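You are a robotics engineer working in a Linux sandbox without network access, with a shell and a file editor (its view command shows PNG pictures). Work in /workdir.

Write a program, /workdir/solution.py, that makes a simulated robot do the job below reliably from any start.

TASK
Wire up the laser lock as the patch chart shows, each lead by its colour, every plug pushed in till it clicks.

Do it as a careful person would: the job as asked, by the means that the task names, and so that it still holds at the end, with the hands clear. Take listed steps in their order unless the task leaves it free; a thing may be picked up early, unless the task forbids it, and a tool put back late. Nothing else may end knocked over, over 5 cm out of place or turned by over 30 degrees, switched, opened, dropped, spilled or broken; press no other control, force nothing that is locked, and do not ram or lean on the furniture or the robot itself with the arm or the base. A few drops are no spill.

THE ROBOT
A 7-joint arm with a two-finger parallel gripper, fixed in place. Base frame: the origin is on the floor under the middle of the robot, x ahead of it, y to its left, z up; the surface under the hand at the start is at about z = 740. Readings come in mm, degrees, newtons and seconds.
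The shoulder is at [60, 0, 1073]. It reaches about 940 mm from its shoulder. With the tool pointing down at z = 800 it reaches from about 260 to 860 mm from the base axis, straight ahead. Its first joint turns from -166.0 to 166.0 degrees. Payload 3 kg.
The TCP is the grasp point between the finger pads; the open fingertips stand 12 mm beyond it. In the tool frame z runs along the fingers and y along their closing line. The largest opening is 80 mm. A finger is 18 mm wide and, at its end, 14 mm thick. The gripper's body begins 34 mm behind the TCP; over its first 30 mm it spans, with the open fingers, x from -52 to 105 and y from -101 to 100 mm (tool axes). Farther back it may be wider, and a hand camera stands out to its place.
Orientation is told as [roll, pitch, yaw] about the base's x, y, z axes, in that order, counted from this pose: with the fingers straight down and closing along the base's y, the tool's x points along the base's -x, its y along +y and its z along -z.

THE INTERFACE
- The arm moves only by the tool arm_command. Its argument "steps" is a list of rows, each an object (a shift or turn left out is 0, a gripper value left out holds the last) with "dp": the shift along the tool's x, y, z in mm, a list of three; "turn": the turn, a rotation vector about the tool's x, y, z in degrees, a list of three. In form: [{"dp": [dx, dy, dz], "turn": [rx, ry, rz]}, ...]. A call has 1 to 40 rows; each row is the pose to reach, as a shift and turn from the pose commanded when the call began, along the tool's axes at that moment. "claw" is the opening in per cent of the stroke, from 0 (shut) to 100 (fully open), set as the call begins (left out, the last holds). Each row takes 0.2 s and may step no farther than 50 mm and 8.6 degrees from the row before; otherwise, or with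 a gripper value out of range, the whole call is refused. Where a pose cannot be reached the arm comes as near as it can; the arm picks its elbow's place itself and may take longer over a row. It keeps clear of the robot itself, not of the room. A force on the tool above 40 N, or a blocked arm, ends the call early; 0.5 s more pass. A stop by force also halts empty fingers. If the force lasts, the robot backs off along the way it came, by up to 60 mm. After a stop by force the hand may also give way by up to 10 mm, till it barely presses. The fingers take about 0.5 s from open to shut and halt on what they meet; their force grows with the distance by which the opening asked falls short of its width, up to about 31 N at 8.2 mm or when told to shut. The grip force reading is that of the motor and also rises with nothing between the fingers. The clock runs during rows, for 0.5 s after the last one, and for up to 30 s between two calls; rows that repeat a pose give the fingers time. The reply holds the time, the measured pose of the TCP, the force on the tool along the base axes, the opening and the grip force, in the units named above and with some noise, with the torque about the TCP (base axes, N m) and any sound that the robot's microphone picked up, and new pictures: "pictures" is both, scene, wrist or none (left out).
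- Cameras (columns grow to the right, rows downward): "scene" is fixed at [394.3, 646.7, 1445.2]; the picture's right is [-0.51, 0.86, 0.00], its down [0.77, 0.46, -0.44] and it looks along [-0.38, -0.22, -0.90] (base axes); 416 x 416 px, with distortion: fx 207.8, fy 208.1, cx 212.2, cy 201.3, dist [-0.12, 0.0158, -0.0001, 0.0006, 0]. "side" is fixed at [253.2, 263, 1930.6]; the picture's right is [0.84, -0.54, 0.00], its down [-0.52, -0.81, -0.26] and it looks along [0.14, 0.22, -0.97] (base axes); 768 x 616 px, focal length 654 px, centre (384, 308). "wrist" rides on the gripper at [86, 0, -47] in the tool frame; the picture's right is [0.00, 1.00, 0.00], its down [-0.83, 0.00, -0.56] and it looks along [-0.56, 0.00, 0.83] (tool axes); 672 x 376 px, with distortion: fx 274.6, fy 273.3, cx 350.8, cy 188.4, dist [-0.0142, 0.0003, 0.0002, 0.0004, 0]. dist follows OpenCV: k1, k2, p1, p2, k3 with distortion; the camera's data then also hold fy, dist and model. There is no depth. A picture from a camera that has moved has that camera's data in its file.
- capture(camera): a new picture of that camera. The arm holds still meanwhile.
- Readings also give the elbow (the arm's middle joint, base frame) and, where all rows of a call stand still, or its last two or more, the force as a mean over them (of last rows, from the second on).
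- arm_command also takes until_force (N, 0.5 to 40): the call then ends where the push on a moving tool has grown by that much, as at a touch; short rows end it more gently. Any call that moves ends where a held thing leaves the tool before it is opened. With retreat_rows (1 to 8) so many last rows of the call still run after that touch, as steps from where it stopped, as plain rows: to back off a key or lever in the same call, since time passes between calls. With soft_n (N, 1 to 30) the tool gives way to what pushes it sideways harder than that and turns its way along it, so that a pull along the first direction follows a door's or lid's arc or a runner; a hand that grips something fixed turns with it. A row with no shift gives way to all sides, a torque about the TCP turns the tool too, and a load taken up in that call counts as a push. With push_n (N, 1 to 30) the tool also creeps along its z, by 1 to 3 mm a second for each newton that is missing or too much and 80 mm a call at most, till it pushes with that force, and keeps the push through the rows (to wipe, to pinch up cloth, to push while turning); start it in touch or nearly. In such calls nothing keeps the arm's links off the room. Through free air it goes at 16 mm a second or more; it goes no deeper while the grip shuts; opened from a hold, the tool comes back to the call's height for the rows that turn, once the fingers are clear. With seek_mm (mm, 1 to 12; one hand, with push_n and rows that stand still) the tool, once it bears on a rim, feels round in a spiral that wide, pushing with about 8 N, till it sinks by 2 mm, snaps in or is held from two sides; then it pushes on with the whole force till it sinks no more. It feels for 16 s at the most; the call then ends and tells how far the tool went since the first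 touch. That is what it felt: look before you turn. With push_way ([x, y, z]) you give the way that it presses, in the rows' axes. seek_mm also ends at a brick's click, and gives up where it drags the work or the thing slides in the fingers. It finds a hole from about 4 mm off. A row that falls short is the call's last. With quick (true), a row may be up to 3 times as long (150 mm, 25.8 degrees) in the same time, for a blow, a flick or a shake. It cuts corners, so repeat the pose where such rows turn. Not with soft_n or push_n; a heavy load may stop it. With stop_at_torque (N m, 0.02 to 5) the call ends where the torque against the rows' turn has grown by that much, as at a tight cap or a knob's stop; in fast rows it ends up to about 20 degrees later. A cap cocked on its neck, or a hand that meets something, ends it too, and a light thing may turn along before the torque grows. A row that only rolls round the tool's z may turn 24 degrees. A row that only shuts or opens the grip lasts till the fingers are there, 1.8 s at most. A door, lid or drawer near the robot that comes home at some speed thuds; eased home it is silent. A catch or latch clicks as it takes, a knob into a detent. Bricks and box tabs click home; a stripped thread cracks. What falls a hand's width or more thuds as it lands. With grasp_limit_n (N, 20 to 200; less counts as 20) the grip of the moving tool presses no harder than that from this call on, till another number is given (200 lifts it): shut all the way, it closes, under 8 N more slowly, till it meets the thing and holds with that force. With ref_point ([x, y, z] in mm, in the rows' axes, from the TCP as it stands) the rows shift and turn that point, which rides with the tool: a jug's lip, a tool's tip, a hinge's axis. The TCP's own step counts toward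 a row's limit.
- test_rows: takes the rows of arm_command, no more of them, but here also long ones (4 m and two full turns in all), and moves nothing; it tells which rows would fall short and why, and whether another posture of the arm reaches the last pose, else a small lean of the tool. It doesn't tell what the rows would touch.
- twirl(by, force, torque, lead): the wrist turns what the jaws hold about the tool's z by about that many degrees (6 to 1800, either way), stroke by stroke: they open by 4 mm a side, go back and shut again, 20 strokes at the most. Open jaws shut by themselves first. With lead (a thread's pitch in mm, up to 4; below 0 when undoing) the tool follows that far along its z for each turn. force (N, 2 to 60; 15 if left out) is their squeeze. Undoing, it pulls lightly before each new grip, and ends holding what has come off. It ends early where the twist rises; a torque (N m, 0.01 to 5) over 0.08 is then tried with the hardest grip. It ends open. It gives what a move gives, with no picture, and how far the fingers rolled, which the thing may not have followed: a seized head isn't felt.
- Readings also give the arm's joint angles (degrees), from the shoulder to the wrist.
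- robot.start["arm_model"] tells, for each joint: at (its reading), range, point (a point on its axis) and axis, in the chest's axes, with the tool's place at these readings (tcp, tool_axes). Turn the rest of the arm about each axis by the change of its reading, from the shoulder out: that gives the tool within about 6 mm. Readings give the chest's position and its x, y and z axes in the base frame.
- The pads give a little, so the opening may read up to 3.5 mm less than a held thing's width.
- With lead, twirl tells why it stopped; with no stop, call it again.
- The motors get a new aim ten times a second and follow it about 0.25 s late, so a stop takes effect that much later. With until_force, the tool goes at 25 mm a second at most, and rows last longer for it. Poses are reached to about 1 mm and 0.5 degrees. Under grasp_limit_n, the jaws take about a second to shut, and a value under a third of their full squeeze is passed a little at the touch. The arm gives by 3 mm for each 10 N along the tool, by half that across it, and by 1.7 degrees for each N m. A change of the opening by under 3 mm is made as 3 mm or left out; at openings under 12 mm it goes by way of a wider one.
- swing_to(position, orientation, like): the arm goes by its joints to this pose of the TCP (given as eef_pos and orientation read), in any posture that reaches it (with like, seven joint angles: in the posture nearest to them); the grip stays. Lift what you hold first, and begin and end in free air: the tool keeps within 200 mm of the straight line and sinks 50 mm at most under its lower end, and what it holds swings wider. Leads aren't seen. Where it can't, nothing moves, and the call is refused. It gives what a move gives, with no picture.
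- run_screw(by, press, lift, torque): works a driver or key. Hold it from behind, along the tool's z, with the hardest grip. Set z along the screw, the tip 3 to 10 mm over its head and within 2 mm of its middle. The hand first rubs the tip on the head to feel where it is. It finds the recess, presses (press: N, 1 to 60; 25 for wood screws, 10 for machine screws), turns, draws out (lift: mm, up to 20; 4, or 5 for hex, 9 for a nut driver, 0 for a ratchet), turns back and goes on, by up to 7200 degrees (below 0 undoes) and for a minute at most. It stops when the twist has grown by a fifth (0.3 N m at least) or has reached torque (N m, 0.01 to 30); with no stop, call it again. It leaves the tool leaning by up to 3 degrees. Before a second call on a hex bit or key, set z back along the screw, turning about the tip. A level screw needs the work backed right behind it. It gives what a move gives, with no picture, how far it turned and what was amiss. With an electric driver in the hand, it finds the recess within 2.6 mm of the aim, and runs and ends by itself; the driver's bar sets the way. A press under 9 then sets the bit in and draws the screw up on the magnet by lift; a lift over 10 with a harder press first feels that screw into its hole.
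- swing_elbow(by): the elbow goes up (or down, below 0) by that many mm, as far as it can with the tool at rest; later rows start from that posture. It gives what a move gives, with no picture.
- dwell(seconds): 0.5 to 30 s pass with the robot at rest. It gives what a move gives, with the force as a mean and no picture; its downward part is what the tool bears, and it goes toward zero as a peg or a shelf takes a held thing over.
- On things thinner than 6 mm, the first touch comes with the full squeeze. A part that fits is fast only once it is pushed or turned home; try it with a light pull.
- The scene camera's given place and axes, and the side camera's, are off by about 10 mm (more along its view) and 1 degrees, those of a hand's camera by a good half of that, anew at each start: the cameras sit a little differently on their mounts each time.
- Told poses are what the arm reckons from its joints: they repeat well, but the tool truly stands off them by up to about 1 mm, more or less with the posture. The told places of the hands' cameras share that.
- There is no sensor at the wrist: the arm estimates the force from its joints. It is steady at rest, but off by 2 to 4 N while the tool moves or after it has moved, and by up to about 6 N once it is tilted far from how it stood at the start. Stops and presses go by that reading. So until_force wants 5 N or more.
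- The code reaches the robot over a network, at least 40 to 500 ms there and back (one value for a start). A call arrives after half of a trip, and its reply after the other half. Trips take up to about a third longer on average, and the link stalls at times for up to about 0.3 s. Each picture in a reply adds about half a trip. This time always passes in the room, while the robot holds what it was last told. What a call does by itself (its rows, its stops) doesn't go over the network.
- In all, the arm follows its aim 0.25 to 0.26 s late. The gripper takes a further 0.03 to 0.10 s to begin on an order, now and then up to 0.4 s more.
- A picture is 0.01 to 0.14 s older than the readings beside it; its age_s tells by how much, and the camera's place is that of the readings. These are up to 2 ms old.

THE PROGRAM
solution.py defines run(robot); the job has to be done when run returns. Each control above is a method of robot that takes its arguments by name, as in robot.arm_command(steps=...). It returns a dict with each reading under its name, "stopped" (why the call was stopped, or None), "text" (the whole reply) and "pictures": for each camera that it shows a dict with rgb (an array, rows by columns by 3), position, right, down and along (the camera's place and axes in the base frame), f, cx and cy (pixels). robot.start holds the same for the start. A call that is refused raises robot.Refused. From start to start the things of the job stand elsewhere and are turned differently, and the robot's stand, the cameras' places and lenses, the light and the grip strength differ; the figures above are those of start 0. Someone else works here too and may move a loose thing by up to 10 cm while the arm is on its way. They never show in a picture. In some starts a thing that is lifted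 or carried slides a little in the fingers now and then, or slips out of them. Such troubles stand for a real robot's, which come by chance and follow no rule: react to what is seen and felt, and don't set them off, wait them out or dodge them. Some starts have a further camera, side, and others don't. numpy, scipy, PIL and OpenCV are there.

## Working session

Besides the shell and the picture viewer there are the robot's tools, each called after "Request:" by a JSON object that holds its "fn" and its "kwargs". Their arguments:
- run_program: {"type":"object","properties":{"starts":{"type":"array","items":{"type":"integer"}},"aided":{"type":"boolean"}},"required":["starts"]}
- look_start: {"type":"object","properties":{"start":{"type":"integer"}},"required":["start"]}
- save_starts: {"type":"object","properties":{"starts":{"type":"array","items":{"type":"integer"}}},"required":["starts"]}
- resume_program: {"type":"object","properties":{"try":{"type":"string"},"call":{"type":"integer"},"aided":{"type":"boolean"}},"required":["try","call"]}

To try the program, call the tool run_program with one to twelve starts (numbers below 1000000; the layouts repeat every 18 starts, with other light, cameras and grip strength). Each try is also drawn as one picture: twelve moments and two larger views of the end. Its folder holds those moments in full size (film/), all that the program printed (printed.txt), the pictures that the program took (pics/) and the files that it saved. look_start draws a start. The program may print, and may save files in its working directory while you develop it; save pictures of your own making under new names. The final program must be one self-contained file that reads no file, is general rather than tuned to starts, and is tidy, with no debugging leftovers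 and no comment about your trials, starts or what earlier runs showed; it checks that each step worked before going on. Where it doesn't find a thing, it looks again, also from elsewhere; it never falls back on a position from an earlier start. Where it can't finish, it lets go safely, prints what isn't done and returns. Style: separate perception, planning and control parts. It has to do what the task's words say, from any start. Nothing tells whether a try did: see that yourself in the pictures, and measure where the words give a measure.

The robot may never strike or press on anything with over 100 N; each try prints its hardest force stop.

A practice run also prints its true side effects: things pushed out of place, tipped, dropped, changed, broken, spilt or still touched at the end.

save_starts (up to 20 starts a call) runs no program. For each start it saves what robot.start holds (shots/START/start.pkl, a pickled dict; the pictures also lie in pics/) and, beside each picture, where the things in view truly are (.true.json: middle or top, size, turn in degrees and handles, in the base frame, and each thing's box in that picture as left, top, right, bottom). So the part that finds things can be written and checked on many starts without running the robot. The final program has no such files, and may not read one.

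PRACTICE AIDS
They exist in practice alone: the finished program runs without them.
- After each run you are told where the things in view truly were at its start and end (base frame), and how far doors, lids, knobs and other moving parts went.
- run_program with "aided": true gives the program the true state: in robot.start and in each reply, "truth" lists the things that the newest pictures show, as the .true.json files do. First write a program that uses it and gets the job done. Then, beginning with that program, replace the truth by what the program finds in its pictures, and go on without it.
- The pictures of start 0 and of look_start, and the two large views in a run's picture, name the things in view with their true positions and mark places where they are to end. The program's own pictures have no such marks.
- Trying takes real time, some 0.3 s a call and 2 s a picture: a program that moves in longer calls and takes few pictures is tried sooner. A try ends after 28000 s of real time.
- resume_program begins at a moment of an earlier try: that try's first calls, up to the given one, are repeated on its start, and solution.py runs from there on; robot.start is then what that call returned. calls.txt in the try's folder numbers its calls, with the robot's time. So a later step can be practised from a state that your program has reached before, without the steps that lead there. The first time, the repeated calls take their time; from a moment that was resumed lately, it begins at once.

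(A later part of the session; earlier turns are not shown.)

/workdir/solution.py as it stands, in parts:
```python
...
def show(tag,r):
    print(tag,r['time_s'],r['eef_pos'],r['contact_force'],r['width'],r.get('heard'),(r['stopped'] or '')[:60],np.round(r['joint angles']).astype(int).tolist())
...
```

View /workdir/v/a.png

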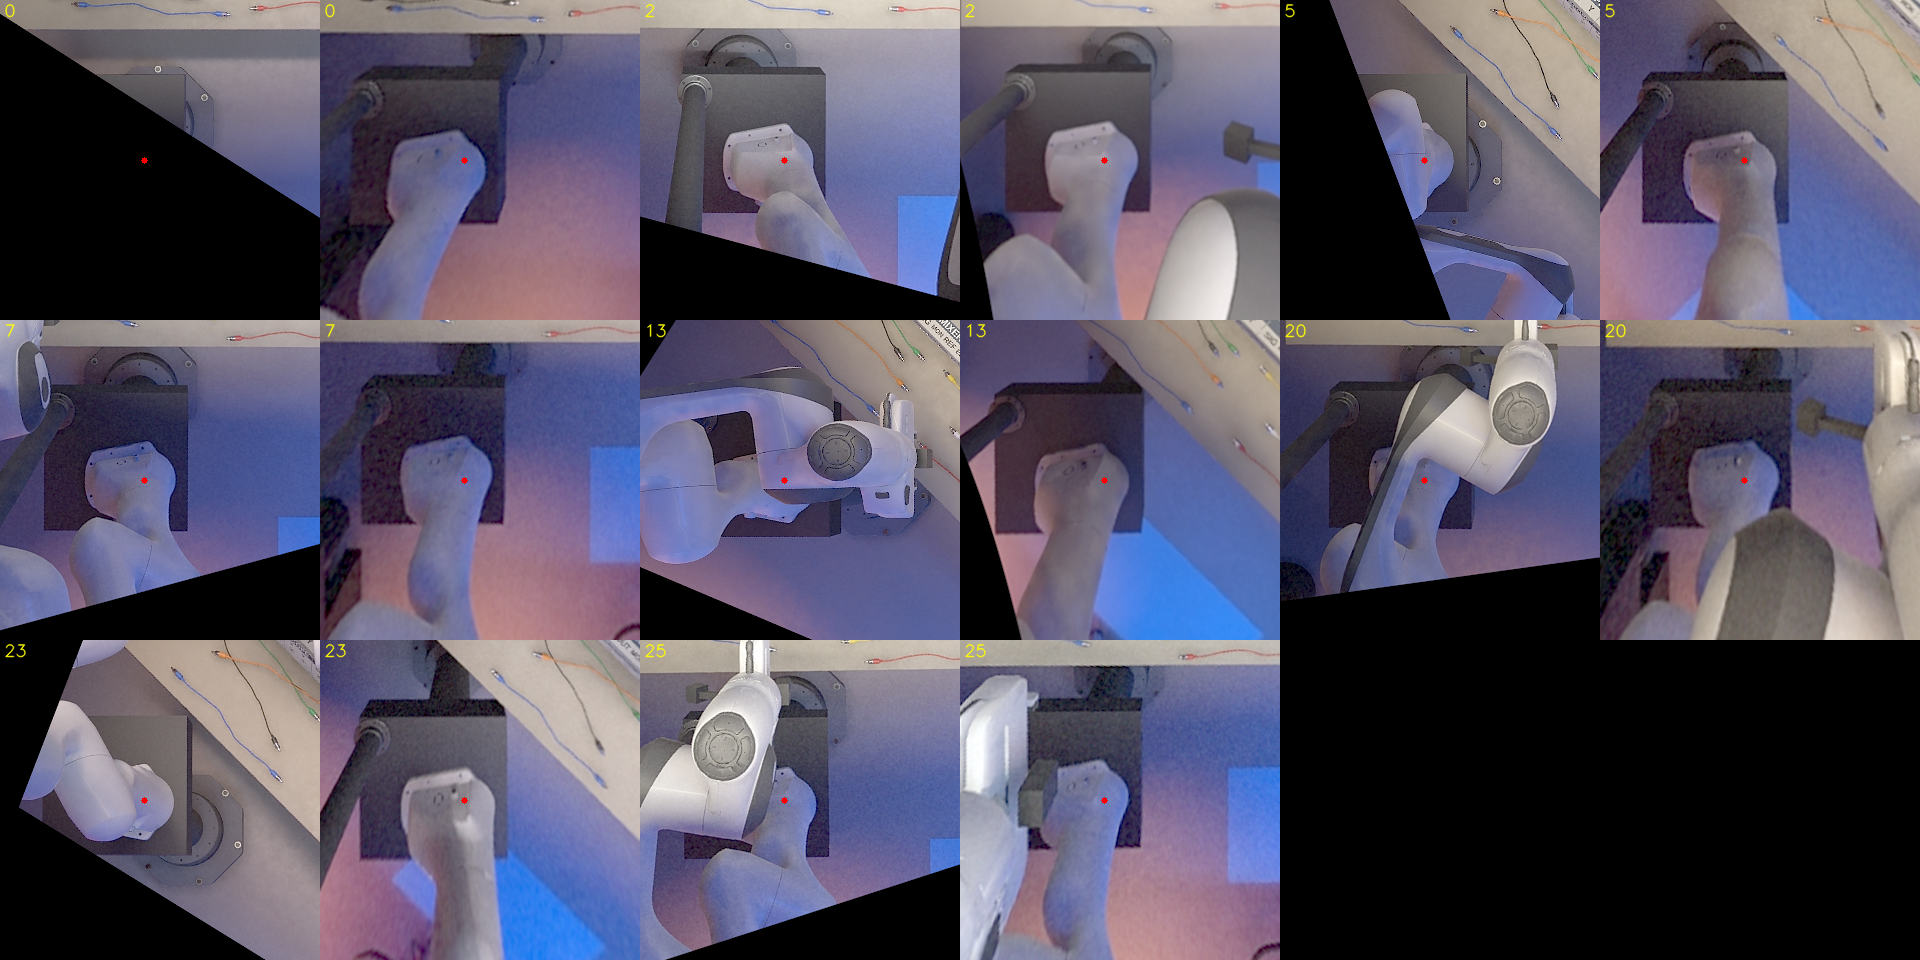

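```bash
mkdir -p /workdir/src && cd /workdir/src && cat > 00_head.py <<'E'
"""Wire up the laser lock: eight coloured leads into the sixteen sockets of two boxes.

Apart from the first search for the boxes, everything is reckoned in the bench frame:
u runs along the front panels from the first socket, v runs into the panels and h is the
height over the table, all in mm.  A hand pose is [u, v, h, yaw, tilt, roll]: yaw is the
heading of the hand (90 faces the panels) and tilt leans the fingers toward that heading.
"""
from collections import namedtuple

import cv2
import numpy as np
from scipy import fft
from scipy.optimize import least_squares, minimize
from scipy.spatial.transform import Rotation

# ======================================================================================
# The job and the shapes of its parts
# ======================================================================================

SOCKETS = {                                     # name: place along the panels
    "DETECTOR OUT": 0, "DETECTOR MON": 40, "SCOPE X": 93, "SCOPE Y": 133,
    "MIXER SIG": 186, "MIXER MON": 226, "MIXER REF": 266, "MIXER ERR": 306,
    "CLOCK REF": 390, "CLOCK MOD": 430, "SERVO IN": 483, "SERVO FAST": 523,
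    "SERVO SLOW": 563, "LASER MOD": 616, "LASER CUR": 656, "LASER PZT": 696}
CHART = {
    "red": ("DETECTOR OUT", "MIXER SIG"), "yellow": ("DETECTOR MON", "SCOPE X"),
    "green": ("MIXER MON", "SCOPE Y"), "white": ("CLOCK REF", "MIXER REF"),
    "blue": ("MIXER ERR", "SERVO IN"), "purple": ("CLOCK MOD", "LASER MOD"),
    "orange": ("SERVO FAST", "LASER CUR"), "black": ("SERVO SLOW", "LASER PZT")}
COLOURS = list(CHART)
SOCKET_U = np.array(list(SOCKETS.values()), float)
SOCKET_H = 39.9
BOXES = np.array([[-36, -2, 0], [732, 134, 105]], float)    # corners of both boxes together
SHOULDER_H = 333                                # the robot's foot is about level with the table

# A plug's axis is measured from the line between its coloured body and its metal sleeve.
PLUG_R = 6.5
BOOT, BODY = (-24, -16, 2.5, 3.5), (-16, 0, PLUG_R, PLUG_R)     # from, to, radius, radius
SLEEVE, PIN = (0, 12, 5.6, 5.6), (12, 22, 2.4, 2.4)
SEATED = 13.5                                   # that line's distance from the panel when home
LEAD_SPAN = 325                                 # from a socket to the far plug of a drawn-out lead


# ======================================================================================
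# Geometry
# ======================================================================================

UP = np.array([0.0, 0.0, 1.0])
FINGERS_DOWN = np.diag([-1.0, 1.0, -1.0])


def heading(yaw, pitch=0.0):
    """Unit vector with this yaw and pitch in degrees."""
    a, b = np.radians([yaw, pitch])
    return np.array([np.cos(a) * np.cos(b), np.sin(a) * np.cos(b), np.sin(b)])


def bearing(vector):
    return np.degrees(np.arctan2(vector[1], vector[0]))


def near_angle(angle, reference):
    """The same angle, within half a turn of the reference."""
    return reference + (angle - reference + 180) % 360 - 180


def hand_axes(pose):
    """Tool axes (as columns) of one hand pose or of many."""
    angles = np.asarray(pose)[..., 3:] * [1, -1, 1]
    return Rotation.from_euler("ZYX", angles, degrees=True).as_matrix() @ FINGERS_DOWN


def hand_pose(position, axes, yaw=90.0):
    """The pose with these tool axes whose yaw is nearest to the given one."""
    z, y, x = Rotation.from_matrix(axes @ FINGERS_DOWN).as_euler("ZYX", degrees=True)
    return np.array([*position, near_angle(z, yaw), -y, x])


def shifted(pose, by):
    return np.r_[pose[:3] + by, pose[3:]]


def at_height(pose, h):
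    return np.r_[pose[:2], h, pose[3:]]


def spread(corners, step=40.0, turn=7.0, ramp=1):
    """Poses along a polyline at most a step and a turn apart, easing in and out over `ramp` of them."""
    corners = np.asarray(corners, float)
    legs = np.diff(corners, axis=0)
    cost = np.maximum(np.linalg.norm(legs[:, :3], axis=1) / step, np.linalg.norm(legs[:, 3:], axis=1) / turn)
    marks = np.r_[0, np.cumsum(cost + 1e-6)]
    n = int(np.ceil(marks[-1])) + ramp - 1
    speed = np.minimum(np.minimum(np.arange(n) + 1, n - np.arange(n)), ramp)
    done = np.cumsum(speed) / speed.sum() * marks[-1]
    return np.stack([np.interp(done, marks, column) for column in corners.T], axis=1)


def box_distance(points, box):
    """Signed distance from points to an upright box given by two corners."""
    out = np.maximum(box[0] - points, points - box[1])
    return np.linalg.norm(np.maximum(out, 0), axis=-1) + np.minimum(out.max(axis=-1), 0)


def orthonormal(matrix):
    u, _, vt = np.linalg.svd(matrix)
    return u @ vt


class Frame:
    """A level frame, placed in the robot's base frame."""

    def __init__(self, origin=(0, 0, 0), yaw=0.0):
        self.origin, self.yaw = np.array(origin, float), yaw
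        self.axes = Rotation.from_euler("z", yaw, degrees=True).as_matrix()

    def local(self, points):
        return (np.asarray(points) - self.origin) @ self.axes

    def base(self, points):
        return np.asarray(points) @ self.axes.T + self.origin


E
cat > 10_camera.py <<'E'
# ======================================================================================
# Perception: cameras and boxes
# ======================================================================================

class View:
    """A picture with its camera's place in a frame; `mount` corrects that place in the camera's axes."""

    def __init__(self, picture, frame, mount=np.zeros(6)):
        told = frame.axes.T @ orthonormal(np.array([picture[k] for k in ("right", "down", "along")]).T)
        self.rgb = picture["rgb"]
        self.eye = frame.local(picture["position"]) + told @ mount[:3]
        self.axes = told @ Rotation.from_rotvec(mount[3:], degrees=True).as_matrix()
        self.lens = np.array([[picture["f"], 0, picture["cx"]],
                              [0, picture.get("fy", picture["f"]), picture["cy"]], [0, 0, 1]])
        self.dist = np.array(picture.get("dist", np.zeros(5)), float)

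    def project(self, points):
        """Pixels of points; those far outside the view come out negative."""
        q = (np.asarray(points, float) - self.eye) @ self.axes
        depth = np.maximum(q[..., 2], 1e-3)
        x, y = q[..., 0] / depth, q[..., 1] / depth
        k1, k2, p1, p2, k3 = self.dist
        r2 = x * x + y * y
        gain = 1 + r2 * (k1 + r2 * (k2 + r2 * k3))
        pixels = np.stack([x * gain + 2 * p1 * x * y + p2 * (r2 + 2 * x * x),
                           y * gain + p1 * (r2 + 2 * y * y) + 2 * p2 * x * y], axis=-1)
        return np.where(r2[..., None] < 5, pixels * self.lens.diagonal()[:2] + self.lens[:2, 2], -100.0)

    def shows(self, points, margin=0):
        pixels = self.project(points)
        return ((pixels >= margin) & (pixels < np.array(self.rgb.shape[1::-1]) - 1 - margin)).all(axis=-1)

    def rays(self, pixels):
        flat = cv2.undistortPoints(np.reshape(pixels, (-1, 1, 2)).astype(float), self.lens, self.dist)[:, 0]
        return np.c_[flat, np.ones(len(flat))] @ self.axes.T

    def at_level(self, pixels, h):
        """The points at height h that these pixels show."""
        rays = self.rays(pixels)
        return self.eye + rays * ((h - self.eye[2]) / np.minimum(rays[:, 2], -1e-3))[:, None]

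    def sample(self, points, image=None):
        """The picture (or an image of its size) at a grid of points."""
        pixels = self.project(points).astype(np.float32)
        return cv2.remap(self.rgb if image is None else image, pixels, None, cv2.INTER_LINEAR)


def grid(corner, across, down, columns, rows):
    x, y = np.meshgrid(np.arange(columns), np.arange(rows))
    return np.asarray(corner, float) + x[..., None] * np.asarray(across) + y[..., None] * np.asarray(down)


def blur(image, sigma):
    return cv2.GaussianBlur(image, (0, 0), sigma)


def detail(image, mask, sigma):
    """An image less its local mean within a mask."""
    return (image - blur(image * mask, sigma) / (blur(mask, sigma) + 1e-6)) * mask


def lid_pattern():
    """Light and dark of the boxes' tops at 1 mm a pixel, with its middle at u = 348, v = 66."""
    pattern, mask = np.zeros((2, 180, 820), np.float32)

    def paint(image, u0, u1, v0, v1, shade):
        image[int(v0 + 24):int(v1 + 24), int(u0 + 62):int(u1 + 62)] = shade

    paint(mask, -33, 729, 2, 131, 1)
    paint(pattern, 343, 353, 0, 133, -0.8)                          # gap between the boxes
    for box in (0, 390):
        paint(pattern, box - 26, box + 332, 6, 34, 0.25)            # white strip
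        paint(pattern, box - 26, box + 332, 34, 57, -0.55)          # blue strip
        for vent in range(box + 21, box + 301, 20):
            paint(pattern, vent, vent + 4, 76, 120, -0.8)
    for u in SOCKET_U:                                              # lettering
        paint(pattern, u - 15, u + 15, 15, 26, -0.1)
    for u, width in ((20, 78), (113, 72), (246, 68), (410, 74), (523, 74), (656, 70)):
        paint(pattern, u - width / 2, u + width / 2, 38, 53, -0.1)
    pattern = detail(blur(pattern, 2.5), mask, 16)
    return pattern / np.sqrt((pattern ** 2).sum() * mask.sum())


def guess_benches(views, table_z):
    """Rough bench frames, the likeliest first, from the boxes' tops in views of the base frame."""
    size, cell, half = 560, 4.0, 110
    corner = np.array([200 - size * cell / 2, -size * cell / 2, table_z + BOXES[1, 2]])
    points = grid(corner, [cell / 2, 0, 0], [0, cell / 2, 0], 2 * size, 2 * size)
    spectra = []
    for view in views:
        top, seen = (cv2.resize(image.astype(np.float32), (size, size), interpolation=cv2.INTER_AREA)
                     for image in (view.sample(points)[..., :2].mean(axis=2), view.shows(points)))
        top = detail(np.log(top + 12), (seen > 0.99).astype(np.float32), 4)
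        spectra.append(fft.rfft2(top / np.sqrt(blur(top * top, 8) + 0.05 ** 2)))
    pattern, found = lid_pattern(), []
    for yaw in np.arange(-180, 180, 1.5):
        turn = Frame(yaw=yaw).axes
        warp = np.c_[turn[:2, :2].T * cell, [410, 90] - turn[:2, :2].T @ [half * cell, half * cell]]
        kernel = cv2.warpAffine(pattern, warp, (2 * half + 1,) * 2, flags=cv2.INTER_LINEAR | cv2.WARP_INVERSE_MAP)
        kernel = np.conj(fft.rfft2(kernel, (size, size)))
        for spectrum in spectra:
            match = fft.irfft2(spectrum * kernel, (size, size))
            row, column = np.unravel_index(match.argmax(), match.shape)
            middle = corner[:2] + ((np.array([column, row]) + half) % size + 0.25) * cell
            found.append((match.max(), Frame(np.r_[middle, table_z] - turn @ [348, 66, 0], yaw)))
    guesses = []
    for _, frame in sorted(found, key=lambda item: -item[0]):
        faces_robot = -900 < frame.local([0, 0, 0])[1] < -300
        if faces_robot and all(abs(near_angle(frame.yaw - other.yaw, 0)) > 8 for other in guesses):
            guesses.append(frame)
    return guesses[:2]


def socket_holes(view, band):
    """Pixels of the dark round holes that the panels show within `band` mm of the sockets' height."""
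    cell, reach = 0.5, 16
    points = grid([-70, 0, SOCKET_H + band + 9], [cell, 0, 0], [0, 0, -cell], 1680, int((2 * band + 18) / cell))
    grey = blur(view.sample(points).astype(np.float32).mean(axis=2), 1)
    y, x = np.mgrid[-reach:reach + 1, -reach:reach + 1] * cell
    r = np.hypot(x, y)
    hole, rim = r < 2.8, (r > 4.3) & (r < 7.5)
    score = cv2.filter2D(np.log(grey + 5), -1, (rim / rim.sum() - hole / hole.sum()).astype(np.float32))
    peaks = (score == cv2.dilate(score, np.ones((31, 31)))) & (score > 0.45)
    found = []
    for row, column in np.argwhere(peaks[reach:-reach, reach:-reach]):
        patch = grey[row:row + 2 * reach + 1, column:column + 2 * reach + 1]
        dark, light = patch[r < 1.5].mean(), np.median(patch[(r > 4) & (r < 5.5)])
        if patch[(r > 5) & (r < 8)].min() < 0.45 * light or dark > 0.7 * light:
            continue
        weight = np.clip(((dark + light) / 2 - patch) / (light - dark) * 2 + 0.5, 0, 1) * (r < 5)
        offset = np.array([(weight * x).sum(), 0, -(weight * y).sum()]) / weight.sum()
        found.append(points[row + reach, column + reach] + offset)
    return view.project(np.reshape(found, (-1, 3)))


def match_socket_row(views, frame):
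    """The bench frame that puts the sockets on the holes in these views, or None if there is none nearby."""
    holes = [(view, socket_holes(view, 28)) for view in views]
    spots = np.vstack([view.at_level(pixels, SOCKET_H)[:, :2] for view, pixels in holes if len(pixels)]
                      + [np.zeros((0, 2))])
    best, least = None, 7.0
    for yaw in np.arange(-4, 4.1, 0.5):
        row = SOCKET_U[:, None] * heading(yaw)[:2]
        for shift in (spots[:, None] - row).reshape(-1, 2):
            if np.linalg.norm(shift + row[8] - [SOCKET_U[8], 0]) < 55:
                miss = np.linalg.norm(spots[:, None] - shift - row, axis=2).min(axis=0)
                votes = np.exp(-(miss / 5) ** 2).sum()
                if votes > least:
                    best, least = Frame(frame.base([*shift, 0]), frame.yaw + yaw), votes
    return best


class Calibration:
    """The bench frame, the sockets' places and the hand camera's mount, fitted to pictures of the sockets."""

    SPREAD = np.array([6, 6, 6, 0.7, 0.7, 0.7, 30, 30, 10, 3, 4, 4, 1])

    def __init__(self, frame):
        self.first_frame, self.pictures = frame, []
        self.values, self.sightings = np.zeros(13), []
        self.mount, self.frame, self.sockets = self._unpack(self.values)

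    def _unpack(self, values):
        """Mount (6), shift and turn of the frame (4), shift and turn of the second box (3)."""
        frame = Frame(self.first_frame.base(values[6:9]), self.first_frame.yaw + values[9])
        sockets = np.c_[SOCKET_U, np.zeros(16), np.full(16, SOCKET_H)]
        sockets[8:, 0] += values[10]
        sockets[8:, 1] += values[11] + np.radians(values[12]) * (SOCKET_U[8:] - SOCKET_U[8:].mean())
        return values[:6], frame, sockets

    def _sight(self, picture):
        view = self.view(picture)
        pixels = socket_holes(view, 9)
        if not len(pixels):
            return picture, np.zeros(0, int), pixels
        rays = view.rays(pixels)
        miss = np.abs((view.eye[0] - rays[:, 0] * view.eye[1] / rays[:, 1])[:, None] - self.sockets[:, 0])
        near = miss.min(axis=1) < 10
        return picture, miss.argmin(axis=1)[near], pixels[near]

    def _errors(self, values):
        mount, frame, sockets = self._unpack(values)
        return np.concatenate([(View(picture, frame, mount).project(sockets[which]) - pixels).ravel()
                               for picture, which, pixels in self.sightings] + [0.3 * values / self.SPREAD])

    def _solve(self):
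        self.values = least_squares(self._errors, self.values, loss="soft_l1", f_scale=0.3, x_scale=self.SPREAD).x
        self.mount, self.frame, self.sockets = self._unpack(self.values)

    def add(self, pictures):
        self.pictures += pictures
        self.sightings += [self._sight(picture) for picture in pictures]
        self._solve()

    def finish(self):
        """Find the holes anew with the fitted values; tell whether the fit is sound."""
        self.sightings = [self._sight(picture) for picture in self.pictures]
        self._solve()
        errors = np.abs(self._errors(self.values)[:-13])
        return len(errors) > 70 and np.percentile(errors, 75) < 0.8

    def view(self, picture):
        return View(picture, self.frame, self.mount)


E
cat > 30_kin.py <<'E'
# ======================================================================================
# Planning: reach and clearance
# ======================================================================================

class Kinematics:
    """The arm's model in a frame, for many postures at once."""

    MAST = np.array([-160.0, 165.0, 0.0])       # the post on the robot's stand, in the base frame

    def __init__(self, start, frame):
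        model, chest = start["arm_model"], np.array(start["chest position"])
        self.zero, self.limits = np.array(model["at"]), np.array(model["range"]).T
        self.points = frame.local(np.array(model["point"]) + chest)
        self.axes = np.array(model["axis"]) @ frame.axes
        self.axes /= np.linalg.norm(self.axes, axis=1, keepdims=True)
        self.crosses = np.cross(np.eye(3), self.axes[:, None])
        self.tcp = frame.local(np.array(model["tcp"]) + chest)
        self.tool = frame.axes.T @ orthonormal(np.array(model["tool_axes"]).T)
        self.shoulder, self.mast, self.yaw = self.points[0], frame.local(self.MAST), frame.yaw

    def forward(self, q):
        """TCP, tool axes, joint points and joint axes for rows of joint angles."""
        angles = np.radians(q - self.zero)[..., None, None]
        turns = np.eye(3) + np.sin(angles) * self.crosses + (1 - np.cos(angles)) * (self.crosses @ self.crosses)
        turn, shift = np.tile(np.eye(3), (len(q), 1, 1)), np.zeros((len(q), 3))
        points, axes = np.zeros((2, len(q), 7, 3))
        for i in range(7):
            points[:, i], axes[:, i] = turn @ self.points[i] + shift, turn @ self.axes[i]
            turn = turn @ turns[:, i]
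            shift = points[:, i] - turn @ self.points[i]
        return turn @ self.tcp + shift, turn @ self.tool, points, axes

    def _step(self, q, position, tool, freedom=np.ones(7)):
        """One least-motion step toward a pose, and how far off (about mm) the arm was before it."""
        tcp, axes_now, points, axes = self.forward(q)
        error = np.c_[(position - tcp) / 1000, Rotation.from_matrix(tool @ axes_now.transpose(0, 2, 1)).as_rotvec()]
        jacobian = np.concatenate([np.cross(axes, tcp[:, None] - points) / 1000, axes], axis=2)
        weighted = jacobian * freedom[:, None]
        pull = np.linalg.solve(jacobian.transpose(0, 2, 1) @ weighted + 2e-5 * np.eye(6), error[..., None])
        move = np.degrees(weighted @ pull)[..., 0]
        return q + move / np.maximum(1, np.abs(move).max(axis=1, keepdims=True) / 25), \
            np.linalg.norm(error * [1000, 1000, 1000, 200, 200, 200], axis=1)

    def azimuth(self, point):
        return near_angle(bearing(point[:2] - self.shoulder[:2]), 90)

    def wrist_yaw(self, yaw, point):
        """This heading at this point, wound the way the last joint can take it."""
        return near_angle(yaw, self.azimuth(point) + 45)

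    def postures(self, pose):
        """Postures for a pose, with the elbow swung to different sides."""
        azimuth, swing = self.azimuth(pose), np.arange(-75.0, 76, 15)
        q = np.tile([azimuth + self.yaw, 25, 0, 125, 0, 45, azimuth - pose[3]], (len(swing), 1))
        q += swing[:, None] * [-0.8, 0, 1, 0, 0, 0, 0]
        tool = hand_axes(pose)
        for _ in range(14):
            q, _ = self._step(q, pose[:3], tool, np.array([1, 1, 0.02, 1, 0.5, 1, 1]))
        return q

    def follow(self, q, poses):
        """Follow poses from each of some postures: the postures at the end, and how easy each run is.

        Ease is the least room in degrees to a joint's end stop; racing joints, missed poses
        and coming close to the mast count against it.
        """
        ease = np.full(len(q), 30.0)
        for pose, tool in zip(poses, hand_axes(poses)):
            before = q
            for _ in range(3):
                q, miss = self._step(q, pose[:3], tool)
            room = np.minimum(q - self.limits[0], self.limits[1] - q).min(axis=1)
            points = self.forward(q)[2][:, [0, 2, 3, 4, 6], :2]
            links = points[:, :-1, None] + np.diff(points, axis=1)[:, :, None] * np.linspace(0, 1, 6)[:, None]
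            to_mast = np.linalg.norm(links - self.mast[:2], axis=-1).min(axis=(1, 2))
            ease = np.min([ease, room, 45 - np.abs(q - before).max(axis=1), 40 - 20 * miss, (to_mast - 95) / 2], axis=0)
        return q, ease

    def best_posture(self, corners, present=None):
        """The posture to start a path in, and its ease."""
        q = self.postures(corners[0])
        _, ease = self.follow(q, np.vstack([corners[0], spread(corners, 50, 10)]))
        cost = np.abs(q[:, 2]) / 15 + np.abs(q[:, 4]) / 15 - np.minimum(ease, 22)
        if present is not None:
            cost += np.abs(q - present).max(axis=1) / 40
        return q[cost.argmin()], ease[cost.argmin()]


def hand_parts(opening):
    """The hand as boxes in the tool's axes."""
    gap = opening / 2
    parts = [[[-22, -101, -60], [22, 101, -35]], [[-32, -104, -105], [32, 104, -50]],   # body
             [[-51, -18, -80], [-20, 18, -45]],                                         # block ahead
             [[20, -23, -90], [96, 23, -40]], [[60, -23, -90], [105, 23, -50]],         # camera behind
             [[-50, -50, -230], [50, 50, -105]]]                                        # wrist
    for thick, z0, z1 in ((14, 2, 12), (17, -8, 2), (26, -35, -8)):                     # fingers
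        parts += [[[-9, gap, z0], [9, gap + thick, z1]], [[-9, -gap - thick, z0], [9, -gap, z1]]]
    return np.array(parts, float)


def hand_outline(opening):
    """Points along the edges of the hand's parts, in the tool's axes."""
    line = np.linspace(0, 1, 9)
    edges = np.vstack([np.insert(np.tile([a, b], (9, 1)).astype(float), axis, line, axis=1)
                       for axis in range(3) for a in (0, 1) for b in (0, 1)])
    return np.vstack([low + edges * (high - low) for low, high in hand_parts(opening)])


def room_to_boxes(positions, axes, opening):
    """Least distance from the hand at these places to the boxes and to the chart leaning behind them."""
    points = positions[:, None] + hand_outline(opening) @ axes.transpose(0, 2, 1)
    to_chart = np.maximum(points[..., 2] - 450, 0.45 * points[..., 2] - 0.9 * (points[..., 1] - 125))
    to_chart = np.maximum(to_chart, np.abs(points[..., 0] - 348) - 480)
    return min(box_distance(points, BOXES).min(), to_chart.min())


def room_to_table(positions, axes, opening):
    return (positions[:, None, 2] + axes[:, 2] @ hand_outline(opening).T).min()


def room_to_balls(pose, opening, balls):
    """Least distance from the hand to balls, given as rows of middle and radius."""
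    if not len(balls):
        return np.inf
    local = (balls[:, :3] - pose[:3]) @ hand_axes(pose)
    return min((box_distance(local, part) - balls[:, 3]).min() for part in hand_parts(opening))


def camera_pose(eye, target, right):
    """The hand pose that aims its camera from the eye at the target, the picture's right near `right`."""
    along = (target - eye) / np.linalg.norm(target - eye)
    right = right - along * (right @ along)
    right /= np.linalg.norm(right)
    in_tool = orthonormal(np.array([[0, 1, 0], [-0.83, 0, -0.56], [-0.56, 0, 0.83]]).T)
    axes = np.array([right, np.cross(along, right), along]).T @ in_tool.T
    return hand_pose(eye - axes @ [86, 0, -47], axes)


def overhead_pose(kinematics, target, height):
    """A reachable pose that looks at a point of the table as steeply as may be, or None."""
    homeward = -heading(kinematics.azimuth(target))
    for back in (0, 50, 100, 150, 200, 260, 320):
        for right in (heading(180), np.cross(homeward, UP)):
            pose = camera_pose(target + height * UP + back * homeward - [0, 25, 0], target, right)
            if kinematics.best_posture([pose, pose])[1] > 8 and room_to_boxes(pose[None, :3], hand_axes([pose]), 80) > 25:
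                return pose
    return None


def socket_view_poses():
    """Poses that show the sockets from many sides, as the fit of the camera's mount needs."""
    for u in (70, 250, 450, 630):
        for yaw, tilt, roll, reach in ((122, 12, -16, 115), (90, 21, 0, 80), (58, 26, 16, 115)):
            position = [u, 0, 0] - reach * heading(yaw) + (85 + abs(roll)) * UP
            yield np.array([*position, yaw, tilt, roll])


E
cat > 50_arm.py <<'E'
# ======================================================================================
# Control: the arm
# ======================================================================================

class Trouble(Exception):
    """A step did not work out; the caller looks again and tries something else."""


class Arm:
    """Moves the hand through poses given in a frame and keeps track of what was last commanded."""

    SAFE_H = 250

    def __init__(self, robot):
        self.robot, self.reply = robot, robot.start
        self.frame, self.kinematics, self.pose = Frame(), None, np.zeros(6)
        self.pose = self.measured()
        self.opening = 80.0

    def use_frame(self, frame):
        position, axes = self.frame.base(self.pose[:3]), self.frame.axes @ hand_axes(self.pose)
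        self.frame, self.kinematics = frame, Kinematics(self.robot.start, frame)
        self.pose = hand_pose(frame.local(position), frame.axes.T @ axes)
        self.pose[3] = self.kinematics.wrist_yaw(self.pose[3], self.pose)

    def measured(self):
        axes = Rotation.from_euler("xyz", self.reply["orientation"], degrees=True).as_matrix() @ FINGERS_DOWN
        return hand_pose(self.frame.local(self.reply["eef_pos"]), self.frame.axes.T @ axes, self.pose[3])

    @property
    def joints(self):
        return np.array(self.reply["joint angles"], float)

    @property
    def width(self):
        return self.reply["width"]

    @property
    def force(self):
        return np.array(self.reply["contact_force"]) @ self.frame.axes

    def heard(self, sound):
        return sound in str(self.reply.get("heard"))

    def picture(self):
        return self.robot.capture(camera="wrist")["pictures"]["wrist"]

    def _settle(self, reply, goal):
        """Note where a call has left the hand; tell whether that is its goal."""
        self.reply, self.pose = reply, goal
        now = self.measured()
        arrived = not reply["stopped"] and np.linalg.norm(now[:3] - goal[:3]) < 5 and np.abs(now - goal)[3:].max() < 3
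        if not arrived:
            self.pose = now
        return arrived

    def move(self, *corners, step=40.0, turn=7.0, ramp=1, rest=0, opening=None, **options):
        """Go through these poses and rest for some rows; tell whether the hand arrived."""
        poses = spread([self.pose, *corners], step, turn, ramp)
        poses = np.vstack([poses] + [poses[-1]] * rest)
        if opening is not None:
            self.opening, options["claw"] = opening, opening / 0.8
        while len(poses):
            count = min(40, np.argmax(np.r_[np.abs(poses[:, 3] - self.pose[3]) > 165, True]))
            part, poses = poses[:count], poses[count:]
            axes = hand_axes(self.pose)
            turns = Rotation.from_matrix(axes.T @ hand_axes(part)).as_rotvec(degrees=True)
            rows = [{"dp": shift.tolist(), "turn": turned.tolist()}
                    for shift, turned in zip((part[:, :3] - self.pose[:3]) @ axes, turns)]
            if not self._settle(self.robot.arm_command(steps=rows, **options), part[-1]):
                return False
        return True

    def grip(self, opening):
        self.move(self.pose, rest=2, opening=opening)

    def _swing(self, pose, posture):
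        axes = self.frame.axes @ hand_axes(pose) @ FINGERS_DOWN
        try:
            reply = self.robot.swing_to(position=self.frame.base(pose[:3]).tolist(), like=posture.tolist(),
                                        orientation=Rotation.from_matrix(axes).as_euler("xyz", degrees=True).tolist())
        except self.robot.Refused:
            return False
        return self._settle(reply, pose)

    def _swing_is_clear(self, posture):
        tcp, axes, _, _ = self.kinematics.forward(np.linspace(self.joints, posture, 24))
        return room_to_boxes(tcp, axes, self.opening) > 25 and room_to_table(tcp, axes, self.opening) > 65

    def travel(self, pose, posture=None):
        """Bring the empty hand to a pose in free air, over the top where the direct swing isn't clear."""
        if posture is None:
            posture, ease = self.kinematics.best_posture([pose, pose], self.joints)
            if ease < 2:
                raise Trouble("a pose is out of reach")
        if self._swing_is_clear(posture) and self._swing(pose, posture):
            return
        above = at_height(pose, max(pose[2], self.SAFE_H))
        posture = self.kinematics.follow(posture[None], spread([pose, above]))[0][0]
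        self.move(at_height(self.pose, max(self.pose[2], self.SAFE_H)))
        if not (self._swing_is_clear(posture) and self._swing(above, posture)):
            middle = np.array([*(self.kinematics.shoulder[:2] + [0, 400]), 350, 90, 0, 0])
            if not (self._swing(middle, self.kinematics.best_posture([middle, middle])[0]) and self._swing(above, posture)):
                raise Trouble("the arm found no way to a pose")
        if pose[2] < above[2] and not self.move(pose):
            raise Trouble("the arm fell short of a pose")


E
cat > 60_job.py <<'E'
class Job:
    def __init__(self, robot):
        self.robot, self.arm = robot, Arm(robot)
        self.calibration = None

    def look_from(self, pose):
        self.arm.travel(pose)
        return self.arm.picture()

    def find_bench(self):
        """Find the boxes roughly from afar, then measure the sockets with the hand camera."""
        table_z = self.robot.start["chest position"][2] - SHOULDER_H
        fixed = [picture for name, picture in self.robot.start["pictures"].items() if name != "wrist"]
        for frame in guess_benches([View(picture, Frame()) for picture in fixed], table_z):
            if self.calibrate(frame):
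                return
        raise Trouble("the sockets were not found")

    def calibrate(self, frame):
        self.arm.use_frame(frame)
        pictures = [self.look_from(np.array([u, -170, 170, 90, 12, 0])) for u in (170, 500)]
        frame = match_socket_row([View(picture, frame) for picture in pictures], frame)
        if frame is None:
            return False
        self.calibration = Calibration(frame)
        self.calibration.add(pictures)
        self.arm.use_frame(self.calibration.frame)
        for pose in socket_view_poses():
            try:
                self.calibration.add([self.look_from(pose)])
            except Trouble as t:
                print('skip',pose,t)
                continue
        sound = self.calibration.finish()
        self.arm.use_frame(self.calibration.frame)
        return sound

def run(robot):
    job=Job(robot); job.find_bench(); c=job.calibration; arm=job.arm; k=arm.kinematics
    e=np.abs(c._errors(c.values)[:-13])
    print('cal',c.values.round(2).tolist(),c.frame.origin.round(1),round(c.frame.yaw,2),len(e)//2,np.percentile(e,[50,75,95]).round(2),arm.reply['time_s'])
    note('cal',(c.frame.origin,c.frame.yaw,c.mount,c.sockets))
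    for u in (700,340,-20):
        pose=overhead_pose(k,np.array([u,-115,0.]),290); note('survey',pose); job.look_from(pose)
    for u,v,y in ((30,-170,180),(330,-170,180),(250,-170,0),(650,-170,0)):
        for h in (140,50):
            note('close',h)
            try:
                if h>100: job.look_from(np.array([u,v,h,y,21,0.]))
                else: arm.move(np.array([u,v,h,y,21,0.]),opening=22); arm.picture()
            except Trouble as t: print(u,v,y,t); break
        arm.move(at_height(arm.pose,140))
    r=robot.test_rows(steps=[{'dp':[0,0,-50]},{'dp':[-900,0,-50]}]); print(r.keys(),r['text'][:600])
E
cd /workdir; cat > devtail.py <<'E'


# ---- development wrapper
import pickle as _pk, time as _tm, traceback as _tb
_LOG=[]
def _put(x):
    with open('log.pkl','ab') as f: _pk.dump(x,f)
def note(tag,val=None): _put(('note',tag,val))
def _slim(r):
    r=dict(r); r['pictures']={c:{**p,'rgb':cv2.imencode('.png',p['rgb'],[cv2.IMWRITE_PNG_COMPRESSION,1])[1]} for c,p in (r.get('pictures') or {}).items()}; return r
class _Spy:
    def __init__(s,r): s._r=r; s.start=r.start; s.Refused=r.Refused; s.n=0; _put(('start',_slim(r.start)))
    def __getattr__(s,name):
        def f(**kw):
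            s.n+=1
            try: r=getattr(s._r,name)(**kw)
            except s.Refused as e:
                _put(('refused',s.n,name,kw,str(e))); raise
            _put(('call',s.n,name,kw,_slim(r))); return r
        return f
_run=run
def run(robot):
    global print
    _p=print; t=_tm.time(); last=[]
    def print(*a,**k):
        s=' '.join(str(x) for x in a); _put(('print',s)); last.append(s)
    try: _run(_Spy(robot))
    except Exception: print(_tb.format_exc()[-900:])
    for s in last[-TAIL:]: _p(s)
    _p('wall',round(_tm.time()-t),'cpu',round(_tm.process_time()))
TAIL=4
E
cat > build.sh <<'E'
#!/bin/bash
cd /workdir; cat src/*.py > core.py
if [ "$1" = final ]; then cp core.py solution.py; else cat core.py devtail.py > solution.py; fi
python3 -c "import solution"
E
chmod +x build.sh; ./build.sh; cat > t8.py <<'E'
from core import *
import pickle,time
np.set_printoptions(precision=0,suppress=True,linewidth=200)
for i in list(range(35)):
    s=pickle.load(open(f'shots/{i}/start.pkl','rb')); t=time.time()
    g=guess_benches([View(s['pictures']['scene'],Frame())],740); t=time.time()-t
    k=Kinematics(s,g[0]); t1=time.time()
    out=[i,g[0].origin,g[0].yaw,round(t,1)]
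    if i<18:
        P=[np.array([u,-170,170,90,12,0]) for u in (170,500)]+list(socket_view_poses())
        out+=[np.array([k.best_posture([p,p])[1] for p in P]),round(time.time()-t1,2)]
        out+=[overhead_pose(k,np.array([u,-115,0.]),290)[3:] for u in (700,340,-20)]
    print(*out)
print([(round(room_to_boxes(p[None,:3],hand_axes([p]),80)),round(room_to_table(p[None,:3],hand_axes([p]),80))) for p in P])
E
python3 t8.py
```

```text
0 [-55. 599. 740.] 0.0 0.8 [16. 30. 26. 26. 14. 30. 29. 30. 30. 30. 27. 30. 30. 30.] 0.07 [ 86. -23.  -8.] [ 90. -29.   0.] [ 90. -29.   0.]
1 [-109.  616.  740.] -1.5 0.7 [18. 30. 27. 28. -2. 30. 28. 12. 30. 30. 22. 30. 30. 30.] 0.06 [ 86. -22.  -7.] [ 90. -29.   0.] [ 90. -29.   0.]
2 [-39. 611. 740.] 0.0 0.7 [19. 30. 29. 27. 14. 30. 30. 30. 30. 30. 29. 30. 30. 30.] 0.06 [ 86. -23.  -8.] [ 90. -29.   0.] [ 90. -29.   0.]
3 [  1. 611. 740.] 0.0 0.7 [21. 30. 29. 27. 13. 30. 30. 17. 30. 30. 30. 30. 30. 30.] 0.06 [ 82. -16. -15.] [ 90. -29.   0.] [ 90. -29.   0.]
4 [599. 109. 740.] -90.0 0.7 [ 6. 30. 25. 18.  8. 23. 22.  7. 30. 30. 25. 30. 30. 30.] 0.06 [ 85. -23.  -8.] [ 90. -29.   0.] [ 90. -29.   0.]
5 [368. 416. 740.] -45.0 0.7 [ 3. 30. 21. 14.  4. 21. 20.  7. 30. 30. 28. 30. 30. 30.] 0.06 [ 85. -24.  -9.] [ 90. -29.   0.] [ 90. -29.   0.]
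6 [-155.  611.  740.] 0.0 0.7 [ 18.  30.  30.  30. -13.  30.  27.  13.  30.  30.  20.  30.  30.  30.] 0.06 [ 90. -29.   0.] [ 90. -29.   0.] [ 90. -29.   0.]
7 [-147.  619.  740.] 0.0 0.7 [ 20.  30.  30.  20. -11.  30.  28.  13.  30.  30.  21.  30.  30.  30.] 0.06 [ 86. -22.  -7.] [ 90. -29.   0.] [ 90. -29.   0.]
8 [240. 692. 740.] -45.0 0.7 [27. 23. 30. 30. 27. 30. 30. 19. 30. 29. 30. 30. 30. 22.] 0.06 [ 90. -29.   0.] [ 90. -29.   0.] [ 90. -29.   0.]
9 [-95. 647. 740.] 0.0 0.7 [24. 30. 23. 30.  8. 30. 30. 16. 30. 30. 27. 30. 30. 30.] 0.06 [ 86. -22.  -7.] [ 90. -29.   0.] [ 90. -29.   0.]
10 [-63. 575. 740.] 0.0 0.7 [12. 30. 22. 24. 12. 28. 27. 30. 30. 30. 25. 30. 30. 30.] 0.06 [ 85. -23.  -8.] [ 90. -29.   0.] [ 90. -29.   0.]
11 [611.  53. 740.] -90.0 0.6 [11. 30. 27. 20.  7. 30. 28. 30. 30. 30. 30. 30. 30. 30.] 0.06 [ 85. -23.  -9.] [ 90. -29.   0.] [ 90. -29.   0.]
12 [-91. 611. 740.] 0.0 0.7 [18. 30. 29. 28.  6. 30. 29. 30. 30. 30. 25. 30. 30. 30.] 0.06 [ 86. -22.  -8.] [ 90. -29.   0.] [ 90. -29.   0.]
13 [280. 500. 740.] -45.0 0.7 [ 0. 23. 21. 18. 13. 22. 14.  2. 29. 27. 30. 30. 30. 30.] 0.06 [ 90. -29.   0.] [ 90. -29.   0.] [ 90. -29.   0.]
14 [215. 701. 740.] -43.5 0.6 [27. 22. 30. 30. 24. 30. 30. 19. 30. 29. 13. 30. 30. 22.] 0.06 [ 90. -29.   0.] [ 90. -29.   0.] [ 90. -29.   0.]
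15 [-89. 606. 740.] 1.5 0.7 [18. 30. 28. 28. 12. 30. 29. 26. 30. 30. 26. 30. 30. 30.] 0.06 [ 86. -22.  -8.] [ 90. -29.   0.] [ 90. -29.   0.]
16 [-95. 639. 740.] 0.0 0.7 [23. 30. 24. 30.  8. 30. 30. 16. 30. 30. 26. 30. 30. 30.] 0.06 [ 86. -22.  -7.] [ 90. -29.   0.] [ 90. -29.   0.]
17 [196. 684. 740.] -45.0 0.7 [23. 15. 30. 30. 14. 25. 28. 18. 25. 25.  9. 30. 30. 18.] 0.06 [ 90. -29.   0.] [ 90. -29.   0.] [ 90. -29.   0.]
18 [-67. 599. 740.] 0.0 0.8
19 [-83. 611. 740.] 0.0 0.8
20 [-39. 603. 740.] 0.0 0.7
21 [ 13. 579. 740.] 0.0 0.8
22 [575. 137. 740.] -90.0 0.6
23 [372. 424. 740.] -45.0 0.6
24 [-135.  603.  740.] 0.0 0.7
25 [-159.  611.  740.] 0.0 0.6
26 [1042. 1066.  740.] -114.0 0.6
27 [-101.  660.  740.] -1.5 0.7
28 [-37. 556. 740.] -1.5 0.6
29 [624.  63. 740.] -91.5 0.6
30 [-103.  599.  740.] 0.0 0.6
31 [304. 516. 740.] -45.0 0.7
32 [239. 645. 740.] -43.5 0.7
33 [-95. 611. 740.] 0.0 0.6
34 [-99. 655. 740.] 0.0 0.7
[(166, 156), (166, 156), (59, 73), (62, 71), (61, 73), (59, 73), (62, 71), (61, 73), (59, 73), (62, 71), (61, 73), (59, 73), (62, 71), (61, 73)]
```

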